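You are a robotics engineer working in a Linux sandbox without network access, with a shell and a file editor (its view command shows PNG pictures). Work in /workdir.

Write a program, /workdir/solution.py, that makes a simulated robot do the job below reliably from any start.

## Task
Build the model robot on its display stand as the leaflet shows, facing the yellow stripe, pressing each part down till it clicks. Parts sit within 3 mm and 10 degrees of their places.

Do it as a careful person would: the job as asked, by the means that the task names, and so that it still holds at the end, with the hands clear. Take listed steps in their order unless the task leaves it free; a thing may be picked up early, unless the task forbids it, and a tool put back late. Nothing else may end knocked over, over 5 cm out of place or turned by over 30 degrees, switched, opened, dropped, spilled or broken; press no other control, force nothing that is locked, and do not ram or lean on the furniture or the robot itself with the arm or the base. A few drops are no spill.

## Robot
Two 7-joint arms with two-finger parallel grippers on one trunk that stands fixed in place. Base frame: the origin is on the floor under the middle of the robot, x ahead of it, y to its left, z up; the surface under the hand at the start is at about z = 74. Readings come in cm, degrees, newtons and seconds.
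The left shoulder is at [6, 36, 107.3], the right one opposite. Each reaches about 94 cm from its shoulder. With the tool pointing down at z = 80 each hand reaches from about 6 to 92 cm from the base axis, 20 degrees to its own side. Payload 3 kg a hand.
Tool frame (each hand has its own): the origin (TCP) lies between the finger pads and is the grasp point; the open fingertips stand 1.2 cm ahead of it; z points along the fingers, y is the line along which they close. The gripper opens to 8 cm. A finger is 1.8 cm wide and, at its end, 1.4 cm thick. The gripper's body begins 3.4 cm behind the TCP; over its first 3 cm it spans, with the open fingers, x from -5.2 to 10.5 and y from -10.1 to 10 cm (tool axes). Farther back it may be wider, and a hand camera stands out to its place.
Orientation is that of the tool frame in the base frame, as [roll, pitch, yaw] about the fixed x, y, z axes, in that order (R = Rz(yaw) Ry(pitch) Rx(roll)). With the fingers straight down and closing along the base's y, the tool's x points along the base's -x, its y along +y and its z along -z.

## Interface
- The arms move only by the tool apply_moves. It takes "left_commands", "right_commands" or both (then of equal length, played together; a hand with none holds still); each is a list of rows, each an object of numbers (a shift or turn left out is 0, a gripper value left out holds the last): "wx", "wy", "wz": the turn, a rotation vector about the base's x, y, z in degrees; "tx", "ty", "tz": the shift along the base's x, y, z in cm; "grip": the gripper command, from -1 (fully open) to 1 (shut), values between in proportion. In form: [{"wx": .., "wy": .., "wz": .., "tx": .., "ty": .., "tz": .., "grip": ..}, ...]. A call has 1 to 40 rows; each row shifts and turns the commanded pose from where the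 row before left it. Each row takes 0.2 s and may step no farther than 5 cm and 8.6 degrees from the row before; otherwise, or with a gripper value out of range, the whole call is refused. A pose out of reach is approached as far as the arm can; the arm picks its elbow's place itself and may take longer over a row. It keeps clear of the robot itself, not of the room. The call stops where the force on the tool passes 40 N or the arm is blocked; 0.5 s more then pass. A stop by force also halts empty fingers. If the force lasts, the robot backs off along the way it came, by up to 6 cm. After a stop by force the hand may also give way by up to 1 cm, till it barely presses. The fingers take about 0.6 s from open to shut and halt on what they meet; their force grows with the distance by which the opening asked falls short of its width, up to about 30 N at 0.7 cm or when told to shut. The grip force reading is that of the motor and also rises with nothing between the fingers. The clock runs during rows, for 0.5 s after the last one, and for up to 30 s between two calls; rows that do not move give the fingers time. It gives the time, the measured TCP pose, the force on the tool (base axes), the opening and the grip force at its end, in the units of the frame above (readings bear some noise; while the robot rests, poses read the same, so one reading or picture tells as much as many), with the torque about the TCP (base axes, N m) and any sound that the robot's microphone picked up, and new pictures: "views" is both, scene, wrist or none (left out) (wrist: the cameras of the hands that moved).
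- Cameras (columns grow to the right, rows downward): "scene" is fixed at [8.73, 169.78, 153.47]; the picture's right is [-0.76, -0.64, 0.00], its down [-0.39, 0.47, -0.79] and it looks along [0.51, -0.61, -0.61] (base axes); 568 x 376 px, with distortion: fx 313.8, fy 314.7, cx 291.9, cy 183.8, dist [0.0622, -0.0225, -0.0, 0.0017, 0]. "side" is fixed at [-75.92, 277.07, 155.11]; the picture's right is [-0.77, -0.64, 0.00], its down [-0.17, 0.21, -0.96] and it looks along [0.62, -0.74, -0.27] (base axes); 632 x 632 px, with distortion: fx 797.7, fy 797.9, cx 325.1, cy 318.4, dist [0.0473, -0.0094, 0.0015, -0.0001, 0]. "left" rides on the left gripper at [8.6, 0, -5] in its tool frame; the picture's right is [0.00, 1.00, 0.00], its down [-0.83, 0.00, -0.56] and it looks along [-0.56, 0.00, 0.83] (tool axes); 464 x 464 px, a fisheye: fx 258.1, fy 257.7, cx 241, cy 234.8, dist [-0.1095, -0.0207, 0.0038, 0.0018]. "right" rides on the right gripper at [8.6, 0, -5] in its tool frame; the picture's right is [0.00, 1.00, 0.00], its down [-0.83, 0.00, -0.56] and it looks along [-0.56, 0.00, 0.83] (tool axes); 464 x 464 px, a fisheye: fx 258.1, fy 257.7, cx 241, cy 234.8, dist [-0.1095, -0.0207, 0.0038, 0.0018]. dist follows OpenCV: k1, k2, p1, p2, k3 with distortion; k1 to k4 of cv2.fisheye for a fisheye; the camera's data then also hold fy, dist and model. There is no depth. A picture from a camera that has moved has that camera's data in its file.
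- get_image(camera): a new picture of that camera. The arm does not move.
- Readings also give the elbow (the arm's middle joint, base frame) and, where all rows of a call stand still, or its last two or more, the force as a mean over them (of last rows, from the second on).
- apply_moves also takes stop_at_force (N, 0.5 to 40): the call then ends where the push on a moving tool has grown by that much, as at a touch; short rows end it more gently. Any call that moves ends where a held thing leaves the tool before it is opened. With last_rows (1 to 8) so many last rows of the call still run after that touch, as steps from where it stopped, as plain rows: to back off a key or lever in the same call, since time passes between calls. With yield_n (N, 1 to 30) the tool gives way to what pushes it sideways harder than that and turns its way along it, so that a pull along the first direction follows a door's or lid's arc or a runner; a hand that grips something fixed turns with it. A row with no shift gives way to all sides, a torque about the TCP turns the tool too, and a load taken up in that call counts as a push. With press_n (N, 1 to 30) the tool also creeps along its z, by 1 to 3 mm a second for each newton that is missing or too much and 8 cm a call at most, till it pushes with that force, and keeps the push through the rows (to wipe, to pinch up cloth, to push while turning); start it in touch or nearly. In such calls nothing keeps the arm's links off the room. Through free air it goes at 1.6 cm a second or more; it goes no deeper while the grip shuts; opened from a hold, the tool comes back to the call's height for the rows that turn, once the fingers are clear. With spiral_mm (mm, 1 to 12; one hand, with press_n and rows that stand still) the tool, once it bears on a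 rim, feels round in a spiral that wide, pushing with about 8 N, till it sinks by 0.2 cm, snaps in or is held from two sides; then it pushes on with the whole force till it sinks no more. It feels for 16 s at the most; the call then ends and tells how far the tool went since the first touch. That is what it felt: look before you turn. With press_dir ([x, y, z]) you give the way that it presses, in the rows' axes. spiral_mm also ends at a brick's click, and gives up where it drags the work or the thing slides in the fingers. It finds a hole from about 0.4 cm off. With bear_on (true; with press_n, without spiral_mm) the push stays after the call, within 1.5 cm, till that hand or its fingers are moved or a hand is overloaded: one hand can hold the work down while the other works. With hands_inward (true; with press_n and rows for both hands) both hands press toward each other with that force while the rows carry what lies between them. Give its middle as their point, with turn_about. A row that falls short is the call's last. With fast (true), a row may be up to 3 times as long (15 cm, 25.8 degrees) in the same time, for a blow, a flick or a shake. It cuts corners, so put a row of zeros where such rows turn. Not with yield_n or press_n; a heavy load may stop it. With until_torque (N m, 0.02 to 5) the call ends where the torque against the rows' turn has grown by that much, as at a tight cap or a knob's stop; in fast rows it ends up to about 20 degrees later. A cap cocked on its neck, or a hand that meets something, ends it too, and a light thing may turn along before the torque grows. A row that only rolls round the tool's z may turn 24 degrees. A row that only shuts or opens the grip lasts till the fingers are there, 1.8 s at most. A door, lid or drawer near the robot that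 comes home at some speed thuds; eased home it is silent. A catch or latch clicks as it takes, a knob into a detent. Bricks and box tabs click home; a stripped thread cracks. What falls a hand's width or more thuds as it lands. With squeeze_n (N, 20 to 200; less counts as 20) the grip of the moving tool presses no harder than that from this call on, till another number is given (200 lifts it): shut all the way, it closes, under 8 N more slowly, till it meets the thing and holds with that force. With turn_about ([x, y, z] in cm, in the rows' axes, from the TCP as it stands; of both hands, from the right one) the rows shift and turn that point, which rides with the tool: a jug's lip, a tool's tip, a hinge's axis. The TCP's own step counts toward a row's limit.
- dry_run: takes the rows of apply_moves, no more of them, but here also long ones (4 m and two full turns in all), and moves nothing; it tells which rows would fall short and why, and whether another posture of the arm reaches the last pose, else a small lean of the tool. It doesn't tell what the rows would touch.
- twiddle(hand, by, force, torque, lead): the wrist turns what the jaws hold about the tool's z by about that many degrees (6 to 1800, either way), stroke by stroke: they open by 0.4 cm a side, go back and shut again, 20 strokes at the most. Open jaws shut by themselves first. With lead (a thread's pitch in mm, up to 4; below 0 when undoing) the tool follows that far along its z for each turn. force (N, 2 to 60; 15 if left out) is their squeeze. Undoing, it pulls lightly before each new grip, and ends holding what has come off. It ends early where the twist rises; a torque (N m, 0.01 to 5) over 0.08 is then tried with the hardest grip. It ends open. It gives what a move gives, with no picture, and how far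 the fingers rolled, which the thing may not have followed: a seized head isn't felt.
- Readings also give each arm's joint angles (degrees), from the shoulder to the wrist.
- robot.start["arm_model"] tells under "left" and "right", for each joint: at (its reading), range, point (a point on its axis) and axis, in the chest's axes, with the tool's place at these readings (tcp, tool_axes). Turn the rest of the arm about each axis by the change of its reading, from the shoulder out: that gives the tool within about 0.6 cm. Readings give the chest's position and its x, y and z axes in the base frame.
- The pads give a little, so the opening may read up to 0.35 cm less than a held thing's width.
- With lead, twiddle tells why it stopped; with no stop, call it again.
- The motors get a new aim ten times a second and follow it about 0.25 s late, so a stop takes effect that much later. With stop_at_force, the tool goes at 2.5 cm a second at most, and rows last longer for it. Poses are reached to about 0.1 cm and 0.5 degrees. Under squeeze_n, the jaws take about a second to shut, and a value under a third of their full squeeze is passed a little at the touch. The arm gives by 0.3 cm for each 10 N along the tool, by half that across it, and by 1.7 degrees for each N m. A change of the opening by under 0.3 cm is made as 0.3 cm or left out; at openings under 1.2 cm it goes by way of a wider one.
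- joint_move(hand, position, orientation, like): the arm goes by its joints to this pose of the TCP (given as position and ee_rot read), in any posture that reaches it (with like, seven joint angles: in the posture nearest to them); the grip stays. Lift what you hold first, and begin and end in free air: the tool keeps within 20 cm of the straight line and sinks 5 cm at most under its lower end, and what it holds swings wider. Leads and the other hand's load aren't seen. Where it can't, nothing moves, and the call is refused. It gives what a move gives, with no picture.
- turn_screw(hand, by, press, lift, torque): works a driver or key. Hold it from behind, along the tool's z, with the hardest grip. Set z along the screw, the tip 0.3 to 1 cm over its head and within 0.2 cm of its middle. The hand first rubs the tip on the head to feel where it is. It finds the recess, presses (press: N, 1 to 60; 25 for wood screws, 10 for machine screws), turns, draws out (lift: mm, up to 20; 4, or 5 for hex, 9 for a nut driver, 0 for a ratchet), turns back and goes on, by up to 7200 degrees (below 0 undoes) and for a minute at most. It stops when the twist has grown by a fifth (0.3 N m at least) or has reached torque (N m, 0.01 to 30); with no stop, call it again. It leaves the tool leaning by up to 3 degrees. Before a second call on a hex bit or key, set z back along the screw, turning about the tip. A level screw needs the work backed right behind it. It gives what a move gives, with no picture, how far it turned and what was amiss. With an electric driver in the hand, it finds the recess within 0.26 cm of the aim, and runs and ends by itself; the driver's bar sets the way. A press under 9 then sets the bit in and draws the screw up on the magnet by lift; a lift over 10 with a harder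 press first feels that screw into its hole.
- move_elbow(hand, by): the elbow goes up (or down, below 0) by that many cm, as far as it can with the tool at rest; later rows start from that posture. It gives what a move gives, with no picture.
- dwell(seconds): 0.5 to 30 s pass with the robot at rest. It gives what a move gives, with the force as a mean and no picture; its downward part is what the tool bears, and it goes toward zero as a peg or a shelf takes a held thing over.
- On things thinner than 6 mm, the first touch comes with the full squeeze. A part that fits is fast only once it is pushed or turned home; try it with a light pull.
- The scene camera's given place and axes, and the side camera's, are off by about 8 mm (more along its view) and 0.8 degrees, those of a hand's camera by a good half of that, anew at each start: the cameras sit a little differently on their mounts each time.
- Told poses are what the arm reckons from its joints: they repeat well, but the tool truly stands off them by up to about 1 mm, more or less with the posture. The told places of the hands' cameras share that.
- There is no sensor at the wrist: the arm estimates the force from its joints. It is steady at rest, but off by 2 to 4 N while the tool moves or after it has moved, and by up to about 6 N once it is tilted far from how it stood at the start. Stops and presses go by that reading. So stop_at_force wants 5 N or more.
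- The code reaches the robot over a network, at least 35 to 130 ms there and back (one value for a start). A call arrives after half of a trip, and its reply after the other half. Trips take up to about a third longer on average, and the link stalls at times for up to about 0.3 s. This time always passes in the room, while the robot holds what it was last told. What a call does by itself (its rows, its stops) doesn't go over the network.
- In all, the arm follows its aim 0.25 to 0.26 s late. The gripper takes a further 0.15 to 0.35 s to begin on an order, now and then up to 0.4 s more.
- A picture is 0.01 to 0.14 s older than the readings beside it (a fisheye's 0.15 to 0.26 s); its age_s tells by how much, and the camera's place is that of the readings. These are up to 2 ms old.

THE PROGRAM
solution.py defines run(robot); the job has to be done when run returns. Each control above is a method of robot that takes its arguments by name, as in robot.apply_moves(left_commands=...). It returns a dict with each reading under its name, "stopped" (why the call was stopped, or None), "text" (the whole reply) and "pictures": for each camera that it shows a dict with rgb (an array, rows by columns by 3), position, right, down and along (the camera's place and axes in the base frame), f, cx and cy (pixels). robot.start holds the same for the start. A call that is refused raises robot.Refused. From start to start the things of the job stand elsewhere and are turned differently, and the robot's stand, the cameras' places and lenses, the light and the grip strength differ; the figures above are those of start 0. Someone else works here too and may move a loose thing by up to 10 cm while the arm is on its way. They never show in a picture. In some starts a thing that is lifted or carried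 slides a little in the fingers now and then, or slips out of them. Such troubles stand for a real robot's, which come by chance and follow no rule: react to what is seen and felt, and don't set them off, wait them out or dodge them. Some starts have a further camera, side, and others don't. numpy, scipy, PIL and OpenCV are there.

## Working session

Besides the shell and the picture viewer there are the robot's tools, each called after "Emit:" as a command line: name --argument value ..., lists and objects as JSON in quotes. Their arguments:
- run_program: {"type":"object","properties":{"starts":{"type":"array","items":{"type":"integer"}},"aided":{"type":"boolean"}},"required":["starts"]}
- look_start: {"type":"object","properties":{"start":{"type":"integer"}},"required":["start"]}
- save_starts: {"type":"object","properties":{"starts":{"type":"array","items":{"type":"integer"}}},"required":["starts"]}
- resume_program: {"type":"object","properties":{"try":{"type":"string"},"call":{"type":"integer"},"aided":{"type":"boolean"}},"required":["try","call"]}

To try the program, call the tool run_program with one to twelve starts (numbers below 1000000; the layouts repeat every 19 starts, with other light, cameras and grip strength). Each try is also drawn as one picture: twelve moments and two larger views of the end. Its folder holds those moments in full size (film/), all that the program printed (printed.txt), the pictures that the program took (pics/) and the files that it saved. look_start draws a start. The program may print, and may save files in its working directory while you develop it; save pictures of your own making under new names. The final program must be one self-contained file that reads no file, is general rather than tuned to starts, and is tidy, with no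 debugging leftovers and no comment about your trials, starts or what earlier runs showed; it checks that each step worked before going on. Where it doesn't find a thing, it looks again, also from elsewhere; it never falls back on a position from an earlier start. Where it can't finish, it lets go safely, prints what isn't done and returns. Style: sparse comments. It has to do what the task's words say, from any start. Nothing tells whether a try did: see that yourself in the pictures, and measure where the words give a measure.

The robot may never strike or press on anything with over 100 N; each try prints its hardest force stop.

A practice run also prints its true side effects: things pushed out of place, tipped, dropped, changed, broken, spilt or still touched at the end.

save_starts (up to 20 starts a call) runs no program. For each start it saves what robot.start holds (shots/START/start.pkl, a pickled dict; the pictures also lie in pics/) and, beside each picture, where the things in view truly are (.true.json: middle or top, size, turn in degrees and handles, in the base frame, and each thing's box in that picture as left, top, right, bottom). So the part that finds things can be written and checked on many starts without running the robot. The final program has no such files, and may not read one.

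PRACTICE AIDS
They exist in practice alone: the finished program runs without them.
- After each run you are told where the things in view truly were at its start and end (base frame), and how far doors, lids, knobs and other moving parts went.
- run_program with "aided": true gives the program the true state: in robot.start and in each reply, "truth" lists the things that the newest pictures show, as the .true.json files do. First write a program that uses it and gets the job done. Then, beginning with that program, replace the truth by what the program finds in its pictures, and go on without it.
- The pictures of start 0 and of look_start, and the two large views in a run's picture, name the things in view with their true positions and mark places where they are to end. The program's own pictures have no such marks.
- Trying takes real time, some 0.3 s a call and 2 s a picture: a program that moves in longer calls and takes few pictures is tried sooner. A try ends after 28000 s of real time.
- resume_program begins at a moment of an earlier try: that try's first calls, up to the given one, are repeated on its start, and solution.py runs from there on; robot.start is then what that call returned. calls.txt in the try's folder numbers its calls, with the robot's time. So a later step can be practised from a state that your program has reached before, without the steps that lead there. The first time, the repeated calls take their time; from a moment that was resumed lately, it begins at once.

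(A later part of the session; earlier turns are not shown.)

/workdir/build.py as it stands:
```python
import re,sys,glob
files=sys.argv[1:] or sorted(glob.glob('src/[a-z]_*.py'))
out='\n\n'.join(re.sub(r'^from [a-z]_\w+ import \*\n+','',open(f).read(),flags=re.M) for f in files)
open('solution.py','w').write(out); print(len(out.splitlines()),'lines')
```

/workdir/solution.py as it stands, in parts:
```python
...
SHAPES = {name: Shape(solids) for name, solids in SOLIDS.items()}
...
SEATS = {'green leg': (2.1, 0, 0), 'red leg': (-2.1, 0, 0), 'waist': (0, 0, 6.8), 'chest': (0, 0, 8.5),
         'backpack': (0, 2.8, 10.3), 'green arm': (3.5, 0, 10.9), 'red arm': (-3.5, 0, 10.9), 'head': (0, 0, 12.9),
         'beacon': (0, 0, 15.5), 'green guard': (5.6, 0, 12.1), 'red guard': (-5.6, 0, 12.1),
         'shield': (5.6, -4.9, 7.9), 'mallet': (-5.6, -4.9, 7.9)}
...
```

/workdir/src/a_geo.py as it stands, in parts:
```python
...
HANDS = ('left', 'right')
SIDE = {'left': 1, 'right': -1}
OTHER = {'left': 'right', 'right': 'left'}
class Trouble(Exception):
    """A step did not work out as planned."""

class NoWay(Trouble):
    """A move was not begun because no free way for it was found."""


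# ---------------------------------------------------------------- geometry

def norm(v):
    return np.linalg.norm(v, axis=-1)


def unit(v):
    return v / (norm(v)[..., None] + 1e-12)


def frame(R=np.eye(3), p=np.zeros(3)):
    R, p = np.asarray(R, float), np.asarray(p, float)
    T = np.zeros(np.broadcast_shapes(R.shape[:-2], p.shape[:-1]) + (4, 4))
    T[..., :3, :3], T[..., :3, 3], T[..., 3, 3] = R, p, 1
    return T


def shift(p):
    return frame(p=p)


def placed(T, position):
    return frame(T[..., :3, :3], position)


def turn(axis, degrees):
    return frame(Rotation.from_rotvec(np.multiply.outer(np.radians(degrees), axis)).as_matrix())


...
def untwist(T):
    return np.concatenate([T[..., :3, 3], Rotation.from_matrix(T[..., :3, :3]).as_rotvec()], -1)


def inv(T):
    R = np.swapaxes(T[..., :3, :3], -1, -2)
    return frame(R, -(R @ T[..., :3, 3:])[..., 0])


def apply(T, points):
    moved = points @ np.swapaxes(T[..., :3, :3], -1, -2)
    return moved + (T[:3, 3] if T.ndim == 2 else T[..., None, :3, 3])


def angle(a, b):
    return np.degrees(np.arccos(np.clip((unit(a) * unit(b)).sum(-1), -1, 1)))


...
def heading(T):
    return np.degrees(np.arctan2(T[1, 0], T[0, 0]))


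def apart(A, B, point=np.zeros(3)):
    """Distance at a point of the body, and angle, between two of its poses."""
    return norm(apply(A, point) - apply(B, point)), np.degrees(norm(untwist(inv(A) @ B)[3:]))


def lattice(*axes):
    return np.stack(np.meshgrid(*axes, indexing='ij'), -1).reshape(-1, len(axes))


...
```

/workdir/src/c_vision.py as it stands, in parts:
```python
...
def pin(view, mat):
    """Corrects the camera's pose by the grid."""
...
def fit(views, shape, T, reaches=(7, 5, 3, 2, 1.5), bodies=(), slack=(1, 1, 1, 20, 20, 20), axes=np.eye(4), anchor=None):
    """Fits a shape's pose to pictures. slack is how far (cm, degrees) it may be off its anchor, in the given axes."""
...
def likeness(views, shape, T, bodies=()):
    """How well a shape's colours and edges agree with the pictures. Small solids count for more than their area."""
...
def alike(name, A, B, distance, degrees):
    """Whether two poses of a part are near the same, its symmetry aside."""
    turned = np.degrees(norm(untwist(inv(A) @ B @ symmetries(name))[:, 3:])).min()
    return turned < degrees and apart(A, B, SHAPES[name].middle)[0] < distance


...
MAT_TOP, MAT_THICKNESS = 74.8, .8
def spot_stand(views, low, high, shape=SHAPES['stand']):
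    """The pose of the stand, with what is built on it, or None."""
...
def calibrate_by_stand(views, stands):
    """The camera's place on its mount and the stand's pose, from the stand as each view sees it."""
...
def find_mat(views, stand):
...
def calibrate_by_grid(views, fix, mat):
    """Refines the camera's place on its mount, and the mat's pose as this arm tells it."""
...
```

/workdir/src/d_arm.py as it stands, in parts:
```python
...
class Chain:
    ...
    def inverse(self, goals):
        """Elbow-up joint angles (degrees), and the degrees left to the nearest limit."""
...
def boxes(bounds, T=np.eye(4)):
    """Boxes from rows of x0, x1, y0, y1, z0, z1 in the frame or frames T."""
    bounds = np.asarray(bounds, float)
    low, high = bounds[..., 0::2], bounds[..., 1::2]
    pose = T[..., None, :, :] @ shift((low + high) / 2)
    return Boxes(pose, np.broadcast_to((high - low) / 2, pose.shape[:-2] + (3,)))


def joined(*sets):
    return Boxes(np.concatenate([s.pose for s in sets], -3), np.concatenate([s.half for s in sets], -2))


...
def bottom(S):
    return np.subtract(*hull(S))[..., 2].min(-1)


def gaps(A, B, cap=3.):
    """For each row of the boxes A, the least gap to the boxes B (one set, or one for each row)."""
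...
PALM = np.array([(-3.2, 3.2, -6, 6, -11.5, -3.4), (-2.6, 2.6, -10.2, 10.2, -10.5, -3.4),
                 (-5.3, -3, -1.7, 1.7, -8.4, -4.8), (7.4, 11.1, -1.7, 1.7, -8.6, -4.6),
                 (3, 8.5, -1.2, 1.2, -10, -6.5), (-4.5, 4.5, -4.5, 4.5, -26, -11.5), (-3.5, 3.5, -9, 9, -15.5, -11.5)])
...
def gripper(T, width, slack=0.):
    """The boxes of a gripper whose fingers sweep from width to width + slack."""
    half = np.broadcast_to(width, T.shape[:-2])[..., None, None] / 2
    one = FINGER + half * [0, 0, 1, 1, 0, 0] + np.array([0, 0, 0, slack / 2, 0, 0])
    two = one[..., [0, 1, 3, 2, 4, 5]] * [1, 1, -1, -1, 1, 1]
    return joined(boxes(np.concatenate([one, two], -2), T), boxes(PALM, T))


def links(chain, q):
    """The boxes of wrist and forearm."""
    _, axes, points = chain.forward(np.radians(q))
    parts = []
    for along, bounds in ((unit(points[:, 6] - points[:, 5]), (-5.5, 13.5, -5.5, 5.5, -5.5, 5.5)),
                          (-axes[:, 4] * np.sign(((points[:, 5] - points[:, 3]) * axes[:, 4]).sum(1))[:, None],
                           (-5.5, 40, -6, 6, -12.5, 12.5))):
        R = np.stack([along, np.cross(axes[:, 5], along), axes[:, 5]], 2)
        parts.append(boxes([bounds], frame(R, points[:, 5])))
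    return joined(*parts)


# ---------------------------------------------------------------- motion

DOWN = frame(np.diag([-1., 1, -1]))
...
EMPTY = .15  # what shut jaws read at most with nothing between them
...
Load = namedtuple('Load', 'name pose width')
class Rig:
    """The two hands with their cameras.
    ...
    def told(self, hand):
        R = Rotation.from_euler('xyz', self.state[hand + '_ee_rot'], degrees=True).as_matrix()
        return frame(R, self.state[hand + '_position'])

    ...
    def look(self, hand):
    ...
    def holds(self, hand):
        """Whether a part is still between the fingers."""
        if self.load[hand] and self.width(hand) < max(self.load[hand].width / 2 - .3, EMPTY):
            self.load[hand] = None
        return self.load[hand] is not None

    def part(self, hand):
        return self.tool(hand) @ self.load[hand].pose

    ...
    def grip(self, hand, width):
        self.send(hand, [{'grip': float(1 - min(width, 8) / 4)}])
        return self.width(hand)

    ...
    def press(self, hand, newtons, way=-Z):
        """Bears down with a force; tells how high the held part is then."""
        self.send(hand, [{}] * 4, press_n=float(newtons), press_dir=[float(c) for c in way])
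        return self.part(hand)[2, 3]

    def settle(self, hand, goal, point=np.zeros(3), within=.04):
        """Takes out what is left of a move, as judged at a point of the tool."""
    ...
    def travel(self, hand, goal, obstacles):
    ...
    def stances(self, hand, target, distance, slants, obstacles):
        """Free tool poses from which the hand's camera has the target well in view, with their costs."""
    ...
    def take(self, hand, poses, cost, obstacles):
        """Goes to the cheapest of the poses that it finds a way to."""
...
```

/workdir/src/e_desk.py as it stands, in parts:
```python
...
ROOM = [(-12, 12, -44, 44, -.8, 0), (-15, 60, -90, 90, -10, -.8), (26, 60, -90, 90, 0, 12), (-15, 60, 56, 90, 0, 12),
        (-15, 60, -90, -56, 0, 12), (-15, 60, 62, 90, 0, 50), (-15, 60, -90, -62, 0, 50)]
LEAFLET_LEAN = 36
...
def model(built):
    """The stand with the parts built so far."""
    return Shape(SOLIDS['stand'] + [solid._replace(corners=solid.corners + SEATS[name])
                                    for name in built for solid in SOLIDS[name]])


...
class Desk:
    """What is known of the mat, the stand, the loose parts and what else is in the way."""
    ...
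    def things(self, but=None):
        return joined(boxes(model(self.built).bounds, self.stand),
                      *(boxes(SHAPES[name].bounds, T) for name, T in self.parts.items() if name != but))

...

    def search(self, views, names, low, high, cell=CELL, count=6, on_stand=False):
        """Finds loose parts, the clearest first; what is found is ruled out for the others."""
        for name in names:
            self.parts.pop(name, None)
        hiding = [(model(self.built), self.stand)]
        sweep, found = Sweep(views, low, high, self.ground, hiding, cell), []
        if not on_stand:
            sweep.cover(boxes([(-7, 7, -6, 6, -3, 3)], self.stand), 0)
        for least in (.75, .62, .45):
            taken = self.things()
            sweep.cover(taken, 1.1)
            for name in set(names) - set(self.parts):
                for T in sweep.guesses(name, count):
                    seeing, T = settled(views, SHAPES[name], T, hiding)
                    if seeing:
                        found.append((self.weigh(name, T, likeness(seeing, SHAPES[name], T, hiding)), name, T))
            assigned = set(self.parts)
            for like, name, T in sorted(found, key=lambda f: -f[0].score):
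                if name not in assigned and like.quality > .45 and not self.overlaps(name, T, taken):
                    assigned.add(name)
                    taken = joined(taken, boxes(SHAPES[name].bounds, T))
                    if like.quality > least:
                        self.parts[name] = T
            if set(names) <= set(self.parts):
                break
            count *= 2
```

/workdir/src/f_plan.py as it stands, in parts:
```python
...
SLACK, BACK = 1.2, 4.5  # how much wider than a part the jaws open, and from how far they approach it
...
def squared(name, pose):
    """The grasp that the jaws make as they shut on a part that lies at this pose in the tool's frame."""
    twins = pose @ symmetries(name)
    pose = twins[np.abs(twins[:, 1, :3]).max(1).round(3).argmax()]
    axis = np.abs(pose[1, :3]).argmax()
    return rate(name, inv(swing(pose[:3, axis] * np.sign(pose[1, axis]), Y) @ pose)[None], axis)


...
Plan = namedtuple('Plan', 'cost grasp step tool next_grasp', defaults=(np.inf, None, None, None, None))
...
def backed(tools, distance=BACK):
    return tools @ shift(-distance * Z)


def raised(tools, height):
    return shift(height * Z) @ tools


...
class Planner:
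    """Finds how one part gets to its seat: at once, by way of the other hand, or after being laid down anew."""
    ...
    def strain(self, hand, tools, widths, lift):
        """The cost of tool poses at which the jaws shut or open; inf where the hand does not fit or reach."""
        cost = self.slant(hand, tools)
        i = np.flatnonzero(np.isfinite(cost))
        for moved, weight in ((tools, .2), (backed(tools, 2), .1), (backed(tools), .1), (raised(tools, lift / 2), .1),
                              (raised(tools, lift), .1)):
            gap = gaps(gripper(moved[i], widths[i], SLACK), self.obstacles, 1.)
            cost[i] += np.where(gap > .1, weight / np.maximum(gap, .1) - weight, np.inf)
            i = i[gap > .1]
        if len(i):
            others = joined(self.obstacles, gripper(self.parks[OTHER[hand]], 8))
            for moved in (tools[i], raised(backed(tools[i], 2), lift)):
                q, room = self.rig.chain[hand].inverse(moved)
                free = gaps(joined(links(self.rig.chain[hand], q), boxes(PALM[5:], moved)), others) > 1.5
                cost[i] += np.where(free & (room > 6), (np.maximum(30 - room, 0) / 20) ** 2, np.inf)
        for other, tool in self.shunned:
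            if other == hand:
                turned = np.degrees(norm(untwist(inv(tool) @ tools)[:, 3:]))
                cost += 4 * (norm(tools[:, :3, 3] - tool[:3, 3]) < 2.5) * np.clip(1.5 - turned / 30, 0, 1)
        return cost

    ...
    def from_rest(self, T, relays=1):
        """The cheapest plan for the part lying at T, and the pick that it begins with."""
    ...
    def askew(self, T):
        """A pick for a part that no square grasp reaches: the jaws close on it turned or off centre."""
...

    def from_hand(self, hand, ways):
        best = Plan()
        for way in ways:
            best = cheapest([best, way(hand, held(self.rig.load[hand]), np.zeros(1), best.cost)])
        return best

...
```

View /workdir/v/a.png

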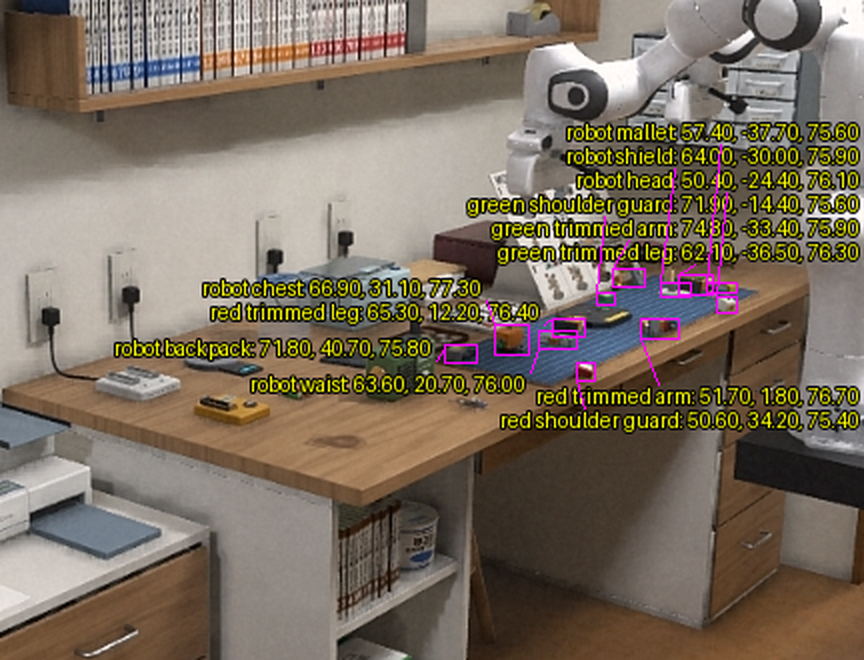

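```bash
cd /workdir; python3 - <<'EOF'
s=open('src/d_arm.py').read()
a=s.index("    parts = []\n    for along, bounds in"); b=s.index("    return joined(*parts)\n\n\n# ---------------------------------------------------------------- motion")
s=s[:a]+'''    parts, sense = [], np.sign(((points[:, 3] - points[:, 5]) * axes[:, 4]).sum(1))[:, None]
    for along, bounds in ((unit(points[:, 6] - points[:, 5]), [(-5.5, 13.5, -5.5, 5.5, -5.5, 5.5)]),
                          (axes[:, 4] * sense, [(-5.5, 40, -6, 6, -6.5, 6.5), (-4.8, 26, -4.8, 4.8, -12.5, 12.5)])):
        R = np.stack([along, np.cross(axes[:, 5], along), axes[:, 5]], 2)
        parts.append(boxes(bounds, frame(R, points[:, 5])))
'''+s[b:]
open('src/d_arm.py','w').write(s)
s=open('src/f_plan.py').read()
s=s.replace("boxes(PALM[5:], moved)), others) > 1.5","boxes(PALM[5:], moved)), others) > 1")
open('src/f_plan.py','w').write(s)
EOF
cat > src/g_job.py <<'EOF'
from f_plan import *


# ---------------------------------------------------------------- getting one's bearings

def first_sight(rig):
    """A rough pose of the stand, from high over the desk."""
    anything = boxes([(35, 150, -100, 100, 0, 92)])
    for place, hand in itertools.product((None, (52, 17), (64, 17), (44, 22)), HANDS):
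        if place:
            rig.travel(hand, shift([place[0], SIDE[hand] * place[1], 104]) @ DOWN, anything)
        stand = spot_stand([rig.look(hand)], (40, -35), (95, 35))
        if stand is not None:
            return stand
    raise Trouble('the stand is not in view')


def circle_stand(rig, hand, stand, obstacles):
    """Views the stand from several sides and calibrates the hand's camera roughly by them."""
    views, stands, used = [], [], []
    for _ in range(8):
        poses, _, cost = rig.stances(hand, stand[:3, 3], 19, (15, 30, 45), obstacles)
        for T in used[-3:]:
            cost += np.maximum(70 - np.degrees(norm(untwist(inv(T) @ poses)[:, 3:])), 0) / 12
            cost += np.maximum(25 - angle(T[:3, 2], poses[:, :3, 2]), 0) / 20
        rig.take(hand, poses, cost, obstacles)
        used.append(rig.tool(hand))
        view = rig.look(hand)
        seen = spot_stand([view], stand[:2, 3] - 12, stand[:2, 3] + 12)
        if seen is not None:
            if apart(seen, stand)[0] > 3.5:
                views, stands = [], []
            views, stands, stand = views + [view], stands + [seen], seen
        if len(views) == 4:
            return views, *calibrate_by_stand(views, stands)
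    raise Trouble(f'the {hand} camera does not make out the stand')


def overlook(rig, hand, middle, obstacles, visit=0):
    """Pictures of one half of the desk; each visit takes them from other places."""
    views = []
    for y in np.array([8, 22, 36]) + 7 * (visit % 2):
        eye = middle + ((-10, SIDE[hand] * y, 27), (-4, SIDE[hand] * y, 23), (-14, SIDE[hand] * y, 22))[visit % 3]
        yaw, pitch = lattice((0, 25, 50), (0, 12, 24)).T
        poses = shift(eye) @ turn(Z, -SIDE[hand] * yaw) @ turn(Y, -pitch) @ DOWN @ shift(-rig.mount[hand][:3, 3])
        poses[:, 2, 3] += np.maximum(2.5 - gaps(gripper(poses, 8), obstacles), 0) * 2
        try:
            rig.take(hand, poses, pitch / 12 + yaw / 50 + 10 * (rig.chain[hand].inverse(poses)[1] < 12), obstacles)
        except NoWay:
            continue
        views.append(rig.look(hand))
    return views


def get_bearings(rig):
    """Calibrates both cameras on the stand and the mat's grid. Gives the desk, the hands' resting poses and the views."""
    stand = first_sight(rig)
    middle = stand[:3, 3] - (3.5, 0, 1.4)
    parks = {hand: shift(middle + (-16, SIDE[hand] * 38, 28)) @ DOWN for hand in HANDS}
    rough = joined(boxes(ROOM + [(-15, 26, -56, 56, 0, 6)], shift(middle)),
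                   boxes([(0, 6, -56, 56, 0, 34)], shift(middle + (13.8, 0, -.8)) @ turn(Y, LEAFLET_LEAN)))
    rig.travel('right', parks['right'], rough)
    views, fixes = {}, {}
    for hand in HANDS:
        views[hand], fixes[hand], stand = circle_stand(rig, hand, stand, rough)
        views[hand] += overlook(rig, hand, middle, rough)
        rig.travel(hand, parks[hand], rough)
        for view in views[hand]:
            view.pose = view.told @ fixes[hand]
    every = views['left'] + views['right']
    mat, mats = find_mat(every, stand), {}
    for hand in HANDS:
        rig.fix[hand], mats[hand] = calibrate_by_grid(views[hand], fixes[hand], mat)
    rig.mat = mat = placed(turn(Z, heading(mats['right'])), [*np.mean([*mats.values()], 0)[:2, 3], MAT_TOP])
    for hand in HANDS:
        rig.base[hand] = rig.offset[hand] = mat @ inv(mats[hand])
        for view in views[hand]:
            view.pose = rig.base[hand] @ view.told @ rig.fix[hand]
            pin(view, mat)
    stand = placed(turn(Z, heading(stand)), [*stand[:2, 3], MAT_TOP + 1.4])
    return Desk(every, mat, fit(views['right'][:4], SHAPES['stand'], stand, slack=ON_MAT)), parks, every


# ---------------------------------------------------------------- building

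ON_MAT = (.5, .5, .005, .02, .02, 5)
PEG = .7
PROBES = sorted(lattice(*[np.arange(-2, 3) * .15] * 2), key=lambda p: np.hypot(p[0], 1.3 * p[1]))


class Builder:
    def __init__(self, rig):
        self.rig, self.shunned, self.surveys = rig, [], 0
        self.desk, self.parks, views = get_bearings(rig)
        self.sort_out(views, 0)

    def planner(self, name):
        return Planner(self.rig, self.desk, name, self.parks, self.shunned)

    # moving about

    def move(self, hand, goal):
        rig, obstacles = self.rig, self.desk.obstacles()
        hub = self.desk.mat @ shift([-5, SIDE[hand] * 26, 20]) @ DOWN
        for stops in ([], [backed(goal, 6)], [backed(rig.tool(hand), 5)], [hub], [hub, backed(goal, 6)]):
            try:
                for pose in stops + [goal]:
                    rig.travel(hand, pose, obstacles)
                return
            except NoWay:
                pass
        raise NoWay(f'the {hand} hand finds no free way')

    def park(self, hand):
        if apart(self.rig.tool(hand), self.parks[hand])[0] > 2:
            self.move(hand, self.parks[hand])

    def let_go(self, hand):
        rig = self.rig
        rig.load[hand] = None
        rig.grip(hand, rig.width(hand) + SLACK + .1)
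        rig.line(hand, backed(rig.tool(hand), BACK + .5), stop_at_force=15)

    # looking for things

    def sort_out(self, views, margin):
        desk = self.desk
        names = [name for name in SEATS if name not in desk.built]
        desk.search(views, names, desk.mat[:2, 3] - (15, 49 + margin), desk.mat[:2, 3] + (14.6 + margin, 49 + margin),
                    on_stand=margin > 0)

    def survey(self):
        self.surveys += 1
        views = []
        for hand in HANDS:
            self.park(OTHER[hand])
            self.rig.grip(hand, 8)
            views += overlook(self.rig, hand, self.desk.mat[:3, 3], self.desk.obstacles(), self.surveys)
        self.sort_out(views, 7)

    def look_round(self, target, distance=17):
        """Two pictures of a place from different sides."""
        rig, views = self.rig, []
        hand = 'left' if target[1] > self.desk.mat[1, 3] / 2 else 'right'
        self.park(OTHER[hand])
        rig.grip(hand, 8)
        for _ in range(2):
            poses, sight, cost = rig.stances(hand, target, distance, (25, 40), self.desk.obstacles())
            for view in views:
                cost += np.maximum(55 - angle(target - view.eye, sight), 0) / 8
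            rig.take(hand, poses, cost, self.desk.obstacles())
            views.append(rig.look(hand))
        return views

    def locate(self, name):
        """Finds a loose part and measures its pose from close by. Gives the pictures."""
        desk = self.desk
        for attempt in range(7):
            if name not in desk.parts:
                self.survey()
            if name in desk.parts:
                target = apply(desk.parts[name], SHAPES[name].middle)
                views = self.look_round(target)
                desk.search(views, [name], target[:2] - 3, target[:2] + 3, .2, 12, True, .6 if attempt < 2 else .42)
                if name in desk.parts:
                    return views
                desk.search(views, [name], target[:2] - 12, target[:2] + 12, on_stand=True)
        raise Lost(f'the {name} is nowhere to be seen')

    def find_stand(self):
        desk = self.desk
        for distance in (30, 36, 42):
            views = self.look_round(desk.stand[:3, 3], distance)
            stand = spot_stand(views, desk.stand[:2, 3] - 12, desk.stand[:2, 3] + 12, model(desk.built))
            if stand is not None:
                stand = placed(turn(Z, heading(stand)), [*stand[:2, 3], MAT_TOP + 1.4])
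                desk.stand = fit(views, model(desk.built), stand, slack=ON_MAT)
                return
        raise Lost('the model no longer stands on the mat')

    def follow_stand(self, view, hand):
        """Refits the stand's pose by the model in a picture."""
        desk, shape = self.desk, model(self.desk.built)
        bodies = [(SHAPES[self.rig.load[hand].name], self.rig.part(hand))] if self.rig.load[hand] else []
        for reaches in ((5, 3, 2, 1.5), (20, 14, 10, 7, 5, 3, 2, 1.5)):
            stand = fit([view], shape, desk.stand, reaches, bodies, ON_MAT)
            if likeness([view], shape, stand, bodies).quality > .5:
                desk.stand = stand
                return
        raise Moved('the stand is not where it was')

    def inspect(self, hand, views):
        """Refits the held part's pose in the hand; it may have slid or turned between the pads."""
        rig, load = self.rig, self.rig.load[hand]
        shape, tool, bodies = SHAPES[load.name], rig.tool(hand), [(model(self.desk.built), self.desk.stand)]
        prior, fits = tool @ load.pose, []
        for degrees, sink in ((0, 0), (0, .5), (14, 0), (-14, 0), (0, 1.1), (30, .3), (-30, .3)):
            T = shift(-sink * Z) @ tool @ turn(Y, degrees) @ load.pose
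            T = fit(views, shape, T, (9, 6, 4, 3, 2, 1.5), bodies, (.15, .2, .3, 4, 12, 4), tool)
            fits.append((likeness(views, shape, T, bodies).quality - .04 * bool(fits), T))
            if fits[0][0] > .7 and alike(load.name, fits[0][1], prior, .25, 4):
                break
        quality, T = max(fits, key=lambda f: f[0])
        if quality < .3:
            raise Unsure(f'the {load.name} does not sit in the {hand} hand as expected')
        if alike(load.name, T, prior, .25, 4):
            T = fit(views, shape, T, (2, 1.5), bodies, (.04, .2, .04, 1, 3, 1), tool, prior)
        rig.load[hand] = load._replace(pose=inv(tool) @ T)

    # handling a part

    def seize(self, hand, name, T, grasp, width):
        """From just behind the grasp, takes hold of the part at T."""
        rig, tool = self.rig, T @ grasp
        rig.line(hand, backed(tool, BACK - .5))
        if rig.line(hand, tool, .5, stop_at_force=10):
            rig.settle(hand, tool, within=.07)
            square = squared(name, inv(rig.tool(hand)) @ T)
            if max(min(width, square.width[0]) - .7, EMPTY) < rig.grip(hand, 0) < width + .4:
                rig.load[hand] = Load(name, inv(square.pose[0]), rig.width(hand))
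                return
            rig.grip(hand, width + SLACK)
        self.shunned.append((hand, tool))
        rig.line(hand, backed(tool))
        raise Trouble(f'the {hand} hand did not get hold of the {name}')

    def fetch(self, name):
        rig, desk, shape = self.rig, self.desk, SHAPES[name]
        views = self.locate(name)
        T, planner = desk.parts[name], self.planner(name)
        pick = planner.from_rest(T)[1] or planner.askew(T)
        if not pick:
            raise Trouble(f'no grasp reaches the {name}')
        hand, grasp = pick.hand, inv(T) @ pick.tool
        self.park(OTHER[hand])
        rig.grip(hand, pick.width + SLACK)
        try:
            self.move(hand, backed(pick.tool))
        except NoWay:
            self.shunned.append((hand, pick.tool))
            raise
        view, bodies = rig.look(hand), desk.bodies(T[:3, 3], name)
        T = fit(views + [view], shape, T, (3, 2, 1.5), bodies, (.3, .3, .1, 3, 3, 5))
        if likeness([view], shape, T, bodies).quality < .3:
            raise Trouble(f'the {name} is no longer where it was')
        self.seize(hand, name, T, grasp, pick.width)
        del desk.parts[name]
        rig.line(hand, raised(rig.tool(hand), 3), 1., stop_at_force=15)
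        self.inspect(hand, [rig.look(hand)])

    def lay(self, hand, plan):
        rig, name = self.rig, self.rig.load[hand].name
        lying = plan.tool @ rig.load[hand].pose
        self.move(hand, raised(plan.tool, 3))
        self.inspect(hand, [rig.look(hand)])
        tool = rig.tool(hand)
        room = min(apply(rig.part(hand), SHAPES[name].corners)[:, 2].min() - .03, bottom(gripper(tool, rig.width(hand), SLACK)) - .15)
        rig.line(hand, raised(tool, MAT_TOP - room), .4, stop_at_force=8)
        self.let_go(hand)
        self.desk.parts[name] = lying

    def hand_over(self, giver, plan):
        rig, taker, name = self.rig, OTHER[giver], self.rig.load[giver].name
        grasp, width = plan.next_grasp.pose, plan.next_grasp.width
        planned = rig.load[giver].pose
        self.move(giver, plan.tool)
        self.inspect(giver, [rig.look(giver)])
        if not alike(name, planned, rig.load[giver].pose, .3, 6):
            return
        rig.grip(taker, width + SLACK)
        self.move(taker, backed(rig.part(giver) @ grasp))
        self.inspect(giver, [rig.look(giver), rig.look(taker)])
        if not alike(name, planned, rig.load[giver].pose, .4, 8):
            return
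        self.seize(taker, name, rig.part(giver), grasp, width)
        self.let_go(giver)
        self.inspect(taker, [rig.look(taker), rig.look(giver)])

    def seat(self, hand, plan):
        rig, desk, name = self.rig, self.desk, self.rig.load[hand].name
        planned = rig.load[hand].pose
        turned = inv(desk.seat(name)) @ plan.tool @ planned

        def above(height, aside=(0, 0)):
            return shift([*aside, height]) @ desk.seat(name) @ turned @ inv(rig.load[hand].pose)

        heights = np.arange(4.5, 12, 1.5)
        free = gaps(boxes(SHAPES[name].bounds, raised(desk.seat(name), heights[:, None])), desk.things()) > 1.5
        self.move(hand, above(heights[free.argmax()]))
        for height in (2.2, PEG + .4, PEG + .3):
            view = rig.look(hand)
            self.inspect(hand, [view])
            self.follow_stand(view, hand)
            if not alike(name, planned, rig.load[hand].pose, .4, 8):
                rig.line(hand, raised(rig.tool(hand), 3))
                return
            rig.line(hand, above(rig.part(hand)[2, 3] - desk.seat(name)[2, 3]))
            if not rig.line(hand, above(height), .5, stop_at_force=10):
                raise Trouble(f'the {name} meets something on its way down')
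        level = desk.seat(name)[2, 3]
        toward = unit((apply(desk.seat(name), np.zeros(3)) - view.eye) * (1, 1, 0))
        rig.heard = ''
        for along, across in PROBES:
            aside = (along * toward + across * np.cross(Z, toward))[:2]
            rig.settle(hand, above(PEG + .3, aside), rig.load[hand].pose[:3, 3])
            if rig.press(hand, 6) - level < .42:
                break
            rig.line(hand, raised(rig.tool(hand), .35))
        else:
            raise Trouble(f'the {name} does not find its peg')
        for newtons in (14, 22, 30, 30):
            if 'snap' not in rig.heard:
                rig.press(hand, newtons)
        if 'snap' not in rig.heard:
            raise Trouble(f'the {name} does not click')
        desk.built += (name,)
        self.let_go(hand)

    def add(self, name):
        """Gets one part from where it lies to its seat."""
        rig, self.shunned = self.rig, []
        for _ in range(24):
            try:
                hand = next((hand for hand in HANDS if rig.holds(hand)), None)
                if hand is None:
                    self.fetch(name)
                    continue
                self.park(OTHER[hand])
                plan = self.planner(name).from_hand(hand)
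                if not plan.step:
                    raise Trouble(f'no way on with the {name}')
                {'seat': self.seat, 'pass': self.hand_over, 'lay': self.lay}[plan.step](hand, plan)
            except Lost:
                raise
            except Trouble as trouble:
                print('trouble:', trouble)
                raise
            if name in self.desk.built:
                return
        raise Trouble(f'the {name} could not be fitted')


def run(robot):
    builder = Builder(Rig(robot))
    for name in SEATS:
        builder.add(name)
    for hand in HANDS:
        builder.park(hand)
EOF
python3 - <<'EOF'
s=open('/workdir/src/a_geo.py').read()
s=s.replace('''class NoWay(Trouble):
    """A move was not begun because no free way for it was found."""
''','''class NoWay(Trouble):
    """A move was not begun because no free way for it was found."""


class Moved(Trouble):
    """The stand is not where it was last seen."""


class Unsure(Trouble):
    """It is not clear how a part sits in the hand."""


class Lost(Trouble):
    """The work cannot go on."""
''')
open('/workdir/src/a_geo.py','w').write(s)
s=open('/workdir/src/e_desk.py').read()
s=s.replace("count=6, on_stand=False):","count=6, on_stand=False, lowest=.45):").replace("for least in (.75, .62, .45):","for least in (.75, .62, lowest):").replace("like.quality > .45 and","like.quality > lowest and")
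open('/workdir/src/e_desk.py','w').write(s)
s=open('/workdir/src/f_plan.py').read()
s=s.replace('''    def from_hand(self, hand, ways):
        best = Plan()
        for way in ways:''','''    def from_hand(self, hand):
        best = Plan()
        for way in (self.direct, self.handover, self.relay):''')
s=s.replace("    return shift(height * Z) @ tools","    return shift(height * Z) @ tools")
open('/workdir/src/f_plan.py','w').write(s)
EOF
cat > dev_log.py <<'EOF'
import pickle,time,traceback
NAME={'green trimmed leg':'green leg','red trimmed leg':'red leg','green trimmed arm':'green arm','red trimmed arm':'red arm','green shoulder guard':'green guard','red shoulder guard':'red guard','robot waist':'waist','robot chest':'chest','robot backpack':'backpack','robot head':'head','yellow beacon':'beacon','robot shield':'shield','robot mallet':'mallet','display stand':'stand'}
np.set_printoptions(precision=2,suppress=True,linewidth=200)
class Dev: log=open('trace.txt','w'); calls=0; looks=[]; truth={}; rig=None; builder=None; states={}; likes=[]
def note(*a): print(f'[{Dev.calls}]',*a,file=Dev.log,flush=True)
def six(D): x=untwist(D); return np.r_[x[:3],np.degrees(x[3:])]
def wrap(cls,name,after=None,before=None):
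    f=getattr(cls,name) if not isinstance(cls,dict) else cls[name]
    def g(*a,**k):
        b=before(*a,**k) if before else None
        r=f(*a,**k)
        if after: after(r,b,*a,**k)
        return r
    if isinstance(cls,dict): cls[name]=g
    else: setattr(cls,name,g)
def _call(r,b,rig,control,**k):
    Dev.calls+=1; Dev.rig=rig; s=rig.state
    for t in s.get('truth') or (): Dev.truth[NAME.get(t['name'],t['name'])]=t
    if s['stopped']: note('   STOP',s['stopped'][:110])
    for line in s['text'].splitlines():
        if line.startswith('heard'): note('   ',line)
wrap(Rig,'call',_call)
def _look(view,b,rig,hand):
    d=Dev.builder and getattr(Dev.builder,'desk',None)
    view.number=len(Dev.looks)
    ok,png=cv2.imencode('.png',rig.state['pictures'][hand]['rgb'])
    Dev.looks.append(dict(call=Dev.calls,hand=hand,png=png,pic={k:v for k,v in rig.state['pictures'][hand].items() if k!='rgb'},pose=view.pose,tools={h:rig.tool(h) for h in HANDS},told={h:rig.told(h) for h in HANDS},
        widths={h:rig.width(h) for h in HANDS},load={h:rig.load[h] and tuple(rig.load[h]) for h in HANDS},truth=rig.state.get('truth'),
        stand=d and d.stand,built=d and d.built,parts=d and dict(d.parts),mat=rig.mat,raw=rig.base[hand]@view.told@rig.fix[hand]))
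wrap(Rig,'look',_look)
def _press(z,b,rig,hand,n,*a):
    d=Dev.builder.desk; name=rig.load[hand].name; rel=inv(d.seat(name))@rig.part(hand)
    note('   press',n,'at',rel[:3,3],'F0',b,'F',rig.state.get(hand+'_mean force'),'w',rig.width(hand))
wrap(Rig,'press',_press,lambda rig,hand,*a:rig.state[hand+'_force'])
wrap(globals(),'likeness',lambda r,b,*a,**k:Dev.likes.append(round(float(r.quality),2)))
def _ins0(B,hand,views): Dev.likes=[]; return B.rig.load[hand].pose
def _ins(r,b,B,hand,views):
    L=B.rig.load[hand]; D=L.pose@inv(b); c=b[:3,3]
    note('   inspect',hand,[v.number for v in views],'socket',apply(D,c)-c,'rot',six(D)[3:].round(1),Dev.likes)
    for v in views: Dev.looks[v.number]['held']=(L.name,B.rig.part(hand))
wrap(Builder,'inspect',_ins,_ins0)
def _fs0(B,*a): Dev.likes=[]; return B.desk.stand
def _fs(r,b,B,view,hand):
    note('   stand',six(inv(b)@B.desk.stand)[[0,1,5]],Dev.likes,'pin',apply(view.pose@inv(Dev.looks[view.number]['raw']),B.rig.tool(hand)[:3,3])-B.rig.tool(hand)[:3,3]); Dev.looks[view.number]['stand']=B.desk.stand
wrap(Builder,'follow_stand',_fs,_fs0)
def _search(r,b,d,views,names,low,high,*a,**k):
    off={n:round(float(norm(apply(d.parts[n],SHAPES[n].middle)-Dev.truth[n]['centre'])),1) for n in names if n in d.parts and n in Dev.truth}
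    note('  search',[v.number for v in views],names[0] if len(names)==1 else len(names),'missing',[n for n in names if n not in d.parts],'best',max(Dev.likes,default=0),'off',{n:o for n,o in off.items() if o>.3 or len(names)==1},f'{time.process_time()-b:.0f}s')
def _s0(*a,**k): Dev.likes=[]; return time.process_time()
wrap(Desk,'search',_search,_s0)
wrap(Planner,'from_hand',lambda p,b,P,hand:note('  plan',hand,p.step,round(float(p.cost),1),p.step and f'tilt {angle(p.tool[:3,2],-Z):.0f}',f'{time.process_time()-b:.0f}s'),_s0)
wrap(Builder,'seize',lambda r,b,B,hand,name,T,grasp,width:note('  seized',hand,'close','xyz'[np.abs(grasp[:3,1]).argmax()],grasp[:3,3],grasp[:3,2].round(1),'w',round(float(width),2),B.rig.width(hand),'like',b),lambda *a:Dev.likes[-1:])
def _snap(B):
    Dev.states[Dev.calls]=pickle.dumps(dict(desk=B.desk,parks=B.parks,surveys=B.surveys,rig={k:getattr(B.rig,k) for k in('fix','base','offset','load','mat')}))
def _add(B,name): Dev.builder=B; note(name.upper(),'t',round(B.rig.state['t']),'cpu',round(time.process_time()))
wrap(Builder,'add',None,_add)
wrap(Builder,'sort_out',None,lambda B,*a:setattr(Dev,'builder',B))
for m in('survey','find_stand','lay','hand_over'): wrap(Builder,m,None,lambda *a,m=m:note(' ',m))
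wrap(Rig,'find_way',lambda r,b,rig,hand,goal,o:r is None and note('   no way',hand,goal[:3,3],f'{time.process_time()-b:.0f}s'),lambda *a:time.process_time())
_init=Trouble.__init__
def _trouble(self,*a):
    _init(self,*a)
    if not isinstance(self,NoWay): note(' TROUBLE',*a,Dev.likes[-8:])
Trouble.__init__=_trouble
_run=run
def run(robot):
    try: _run(robot)
    except Exception as e: print('FAILED',repr(e)); note(traceback.format_exc()[-900:])
    B=Dev.builder
    print('built',B and len(B.desk.built),'calls',Dev.calls,'pictures',len(Dev.looks),'cpu',round(time.process_time()))
    pickle.dump(dict(looks=Dev.looks,fixtures=B and tuple(B.desk.fixtures)),open('log.pkl','wb'))
EOF
export OMP_NUM_THREADS=1 OPENBLAS_NUM_THREADS=1 ONLY='beacon'; python3 d16.py 011_start25; python3 build.py src/[a-z]_*.py dev_log.py; python3 -m pyflakes solution.py 2>&1 | head
```

```text
011_start25 [ 57.  -10.   76.2]
  beacon      askew right 2.25 tilt 2 close z at [0.19 0.72 0.98] dir [-0.3 -1.   0. ] y [-0.2   0.05 -0.98] 1s
1850 lines
python3.13: No module named pyflakes
```

Emit:
run_program --starts '[19]' --aided true

```text
start 19: the program ran to its end; ended at 583 s after 379 calls; force stops 0; side effects: rb chest is still touched; picture: runs/012_start19/film.png
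truly, at the start (base frame, cm): red trimmed leg middle [65.3, 12.2, 76.4], turned 19.0 degrees; green trimmed leg middle [62.1, -36.5, 76.3], turned -95.0 degrees; robot waist middle [63.6, 20.7, 76.0], turned -170.0 degrees; robot chest middle [66.9, 31.1, 77.3], turned 91.0 degrees; robot backpack middle [71.8, 40.7, 75.8], turned -78.0 degrees; red trimmed arm middle [51.7, 1.8, 76.7], turned 107.0 degrees; red shoulder guard middle [50.6, 34.2, 75.4], turned -64.0 degrees; green trimmed arm middle [74.8, -33.4, 75.9], turned -7.0 degrees; green shoulder guard middle [71.9, -14.4, 75.6], turned -109.0 degrees; robot head middle [50.4, -24.4, 76.1], turned -23.0 degrees; yellow beacon middle [74.9, -25.0, 75.5], turned -22.0 degrees; robot shield middle [64.0, -30.0, 75.9], turned 102.0 degrees; robot mallet middle [57.4, -37.7, 75.6], turned 41.0 degrees; blue craft board middle [63.5, 0.0, 76.2], turned -90.0 degrees; display stand middle [67.0, 0.0, 75.8], turned -90.0 degrees; calculator clear button middle [79.1, 19.1, 75.6], slid to -0.0 (shut 0.0, open 0.2)
truly, at the end (base frame, cm): red trimmed leg middle [66.5, 2.3, 80.0], turned -90.0 degrees; green trimmed leg middle [66.5, -2.3, 80.0], turned -89.0 degrees; robot waist middle [67.0, 0.0, 84.2], turned -90.0 degrees; robot chest middle [68.1, -0.3, 88.1], turned -90.0 degrees; robot backpack middle [71.8, 40.7, 75.8], turned -78.0 degrees; red trimmed arm middle [51.7, 1.8, 76.7], turned 107.0 degrees; red shoulder guard middle [50.6, 34.2, 75.3], turned -64.0 degrees; green trimmed arm middle [74.8, -33.4, 75.9], turned -7.0 degrees; green shoulder guard middle [71.9, -14.4, 75.6], turned -109.0 degrees; robot head middle [50.4, -24.4, 76.1], turned -23.0 degrees; yellow beacon middle [74.9,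 -25.0, 75.6], turned -22.0 degrees; robot shield middle [64.0, -30.0, 75.9], turned 102.0 degrees; robot mallet middle [57.3, -37.7, 75.6], turned 41.0 degrees; display stand middle [67.1, 0.0, 75.8], turned -90.0 degrees; blue craft board middle [63.5, 0.0, 76.2], turned -90.0 degrees; calculator plus button middle [79.1, 11.0, 75.6], slid to -0.0 (shut 0.0, open 0.2)
truly, parts that move: calculator clear button slides from 0 (shut) to 2 (open) mm: -0 at the start, -0 to -0 on the way, -0 at the end; spares drawer slides from 0 (shut) to 95 (open) mm: 0 at the start, 0 to 0 on the way, 0 at the end; washers drawer slides from 0 (shut) to 95 (open) mm: 0 at the start, 0 to 0 on the way, 0 at the end; cells drawer slides from 0 (shut) to 95 (open) mm: -0 at the start, -0 to -0 on the way, -0 at the end; calculator plus button slides from 0 (shut) to 2 (open) mm: -0 at the start, -0 to -0 on the way, -0 at the end; calculator zero button slides from 0 (shut) to 2 (open) mm: -0 at the start, -0 to -0 on the way, -0 at the end; calculator equals button slides from 0 (shut) to 2 (open) mm: -0 at the start, -0 to -0 on the way, -0 at the end; wind-up radio crank turns from 0 (shut) to 360 (open) degrees: -0 at the start, -0 to -0 on the way, -0 at the end
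trouble: the chest does not find its peg
FAILED Trouble('the chest does not find its peg')
built 3 calls 339 pictures 53 cpu 56
```

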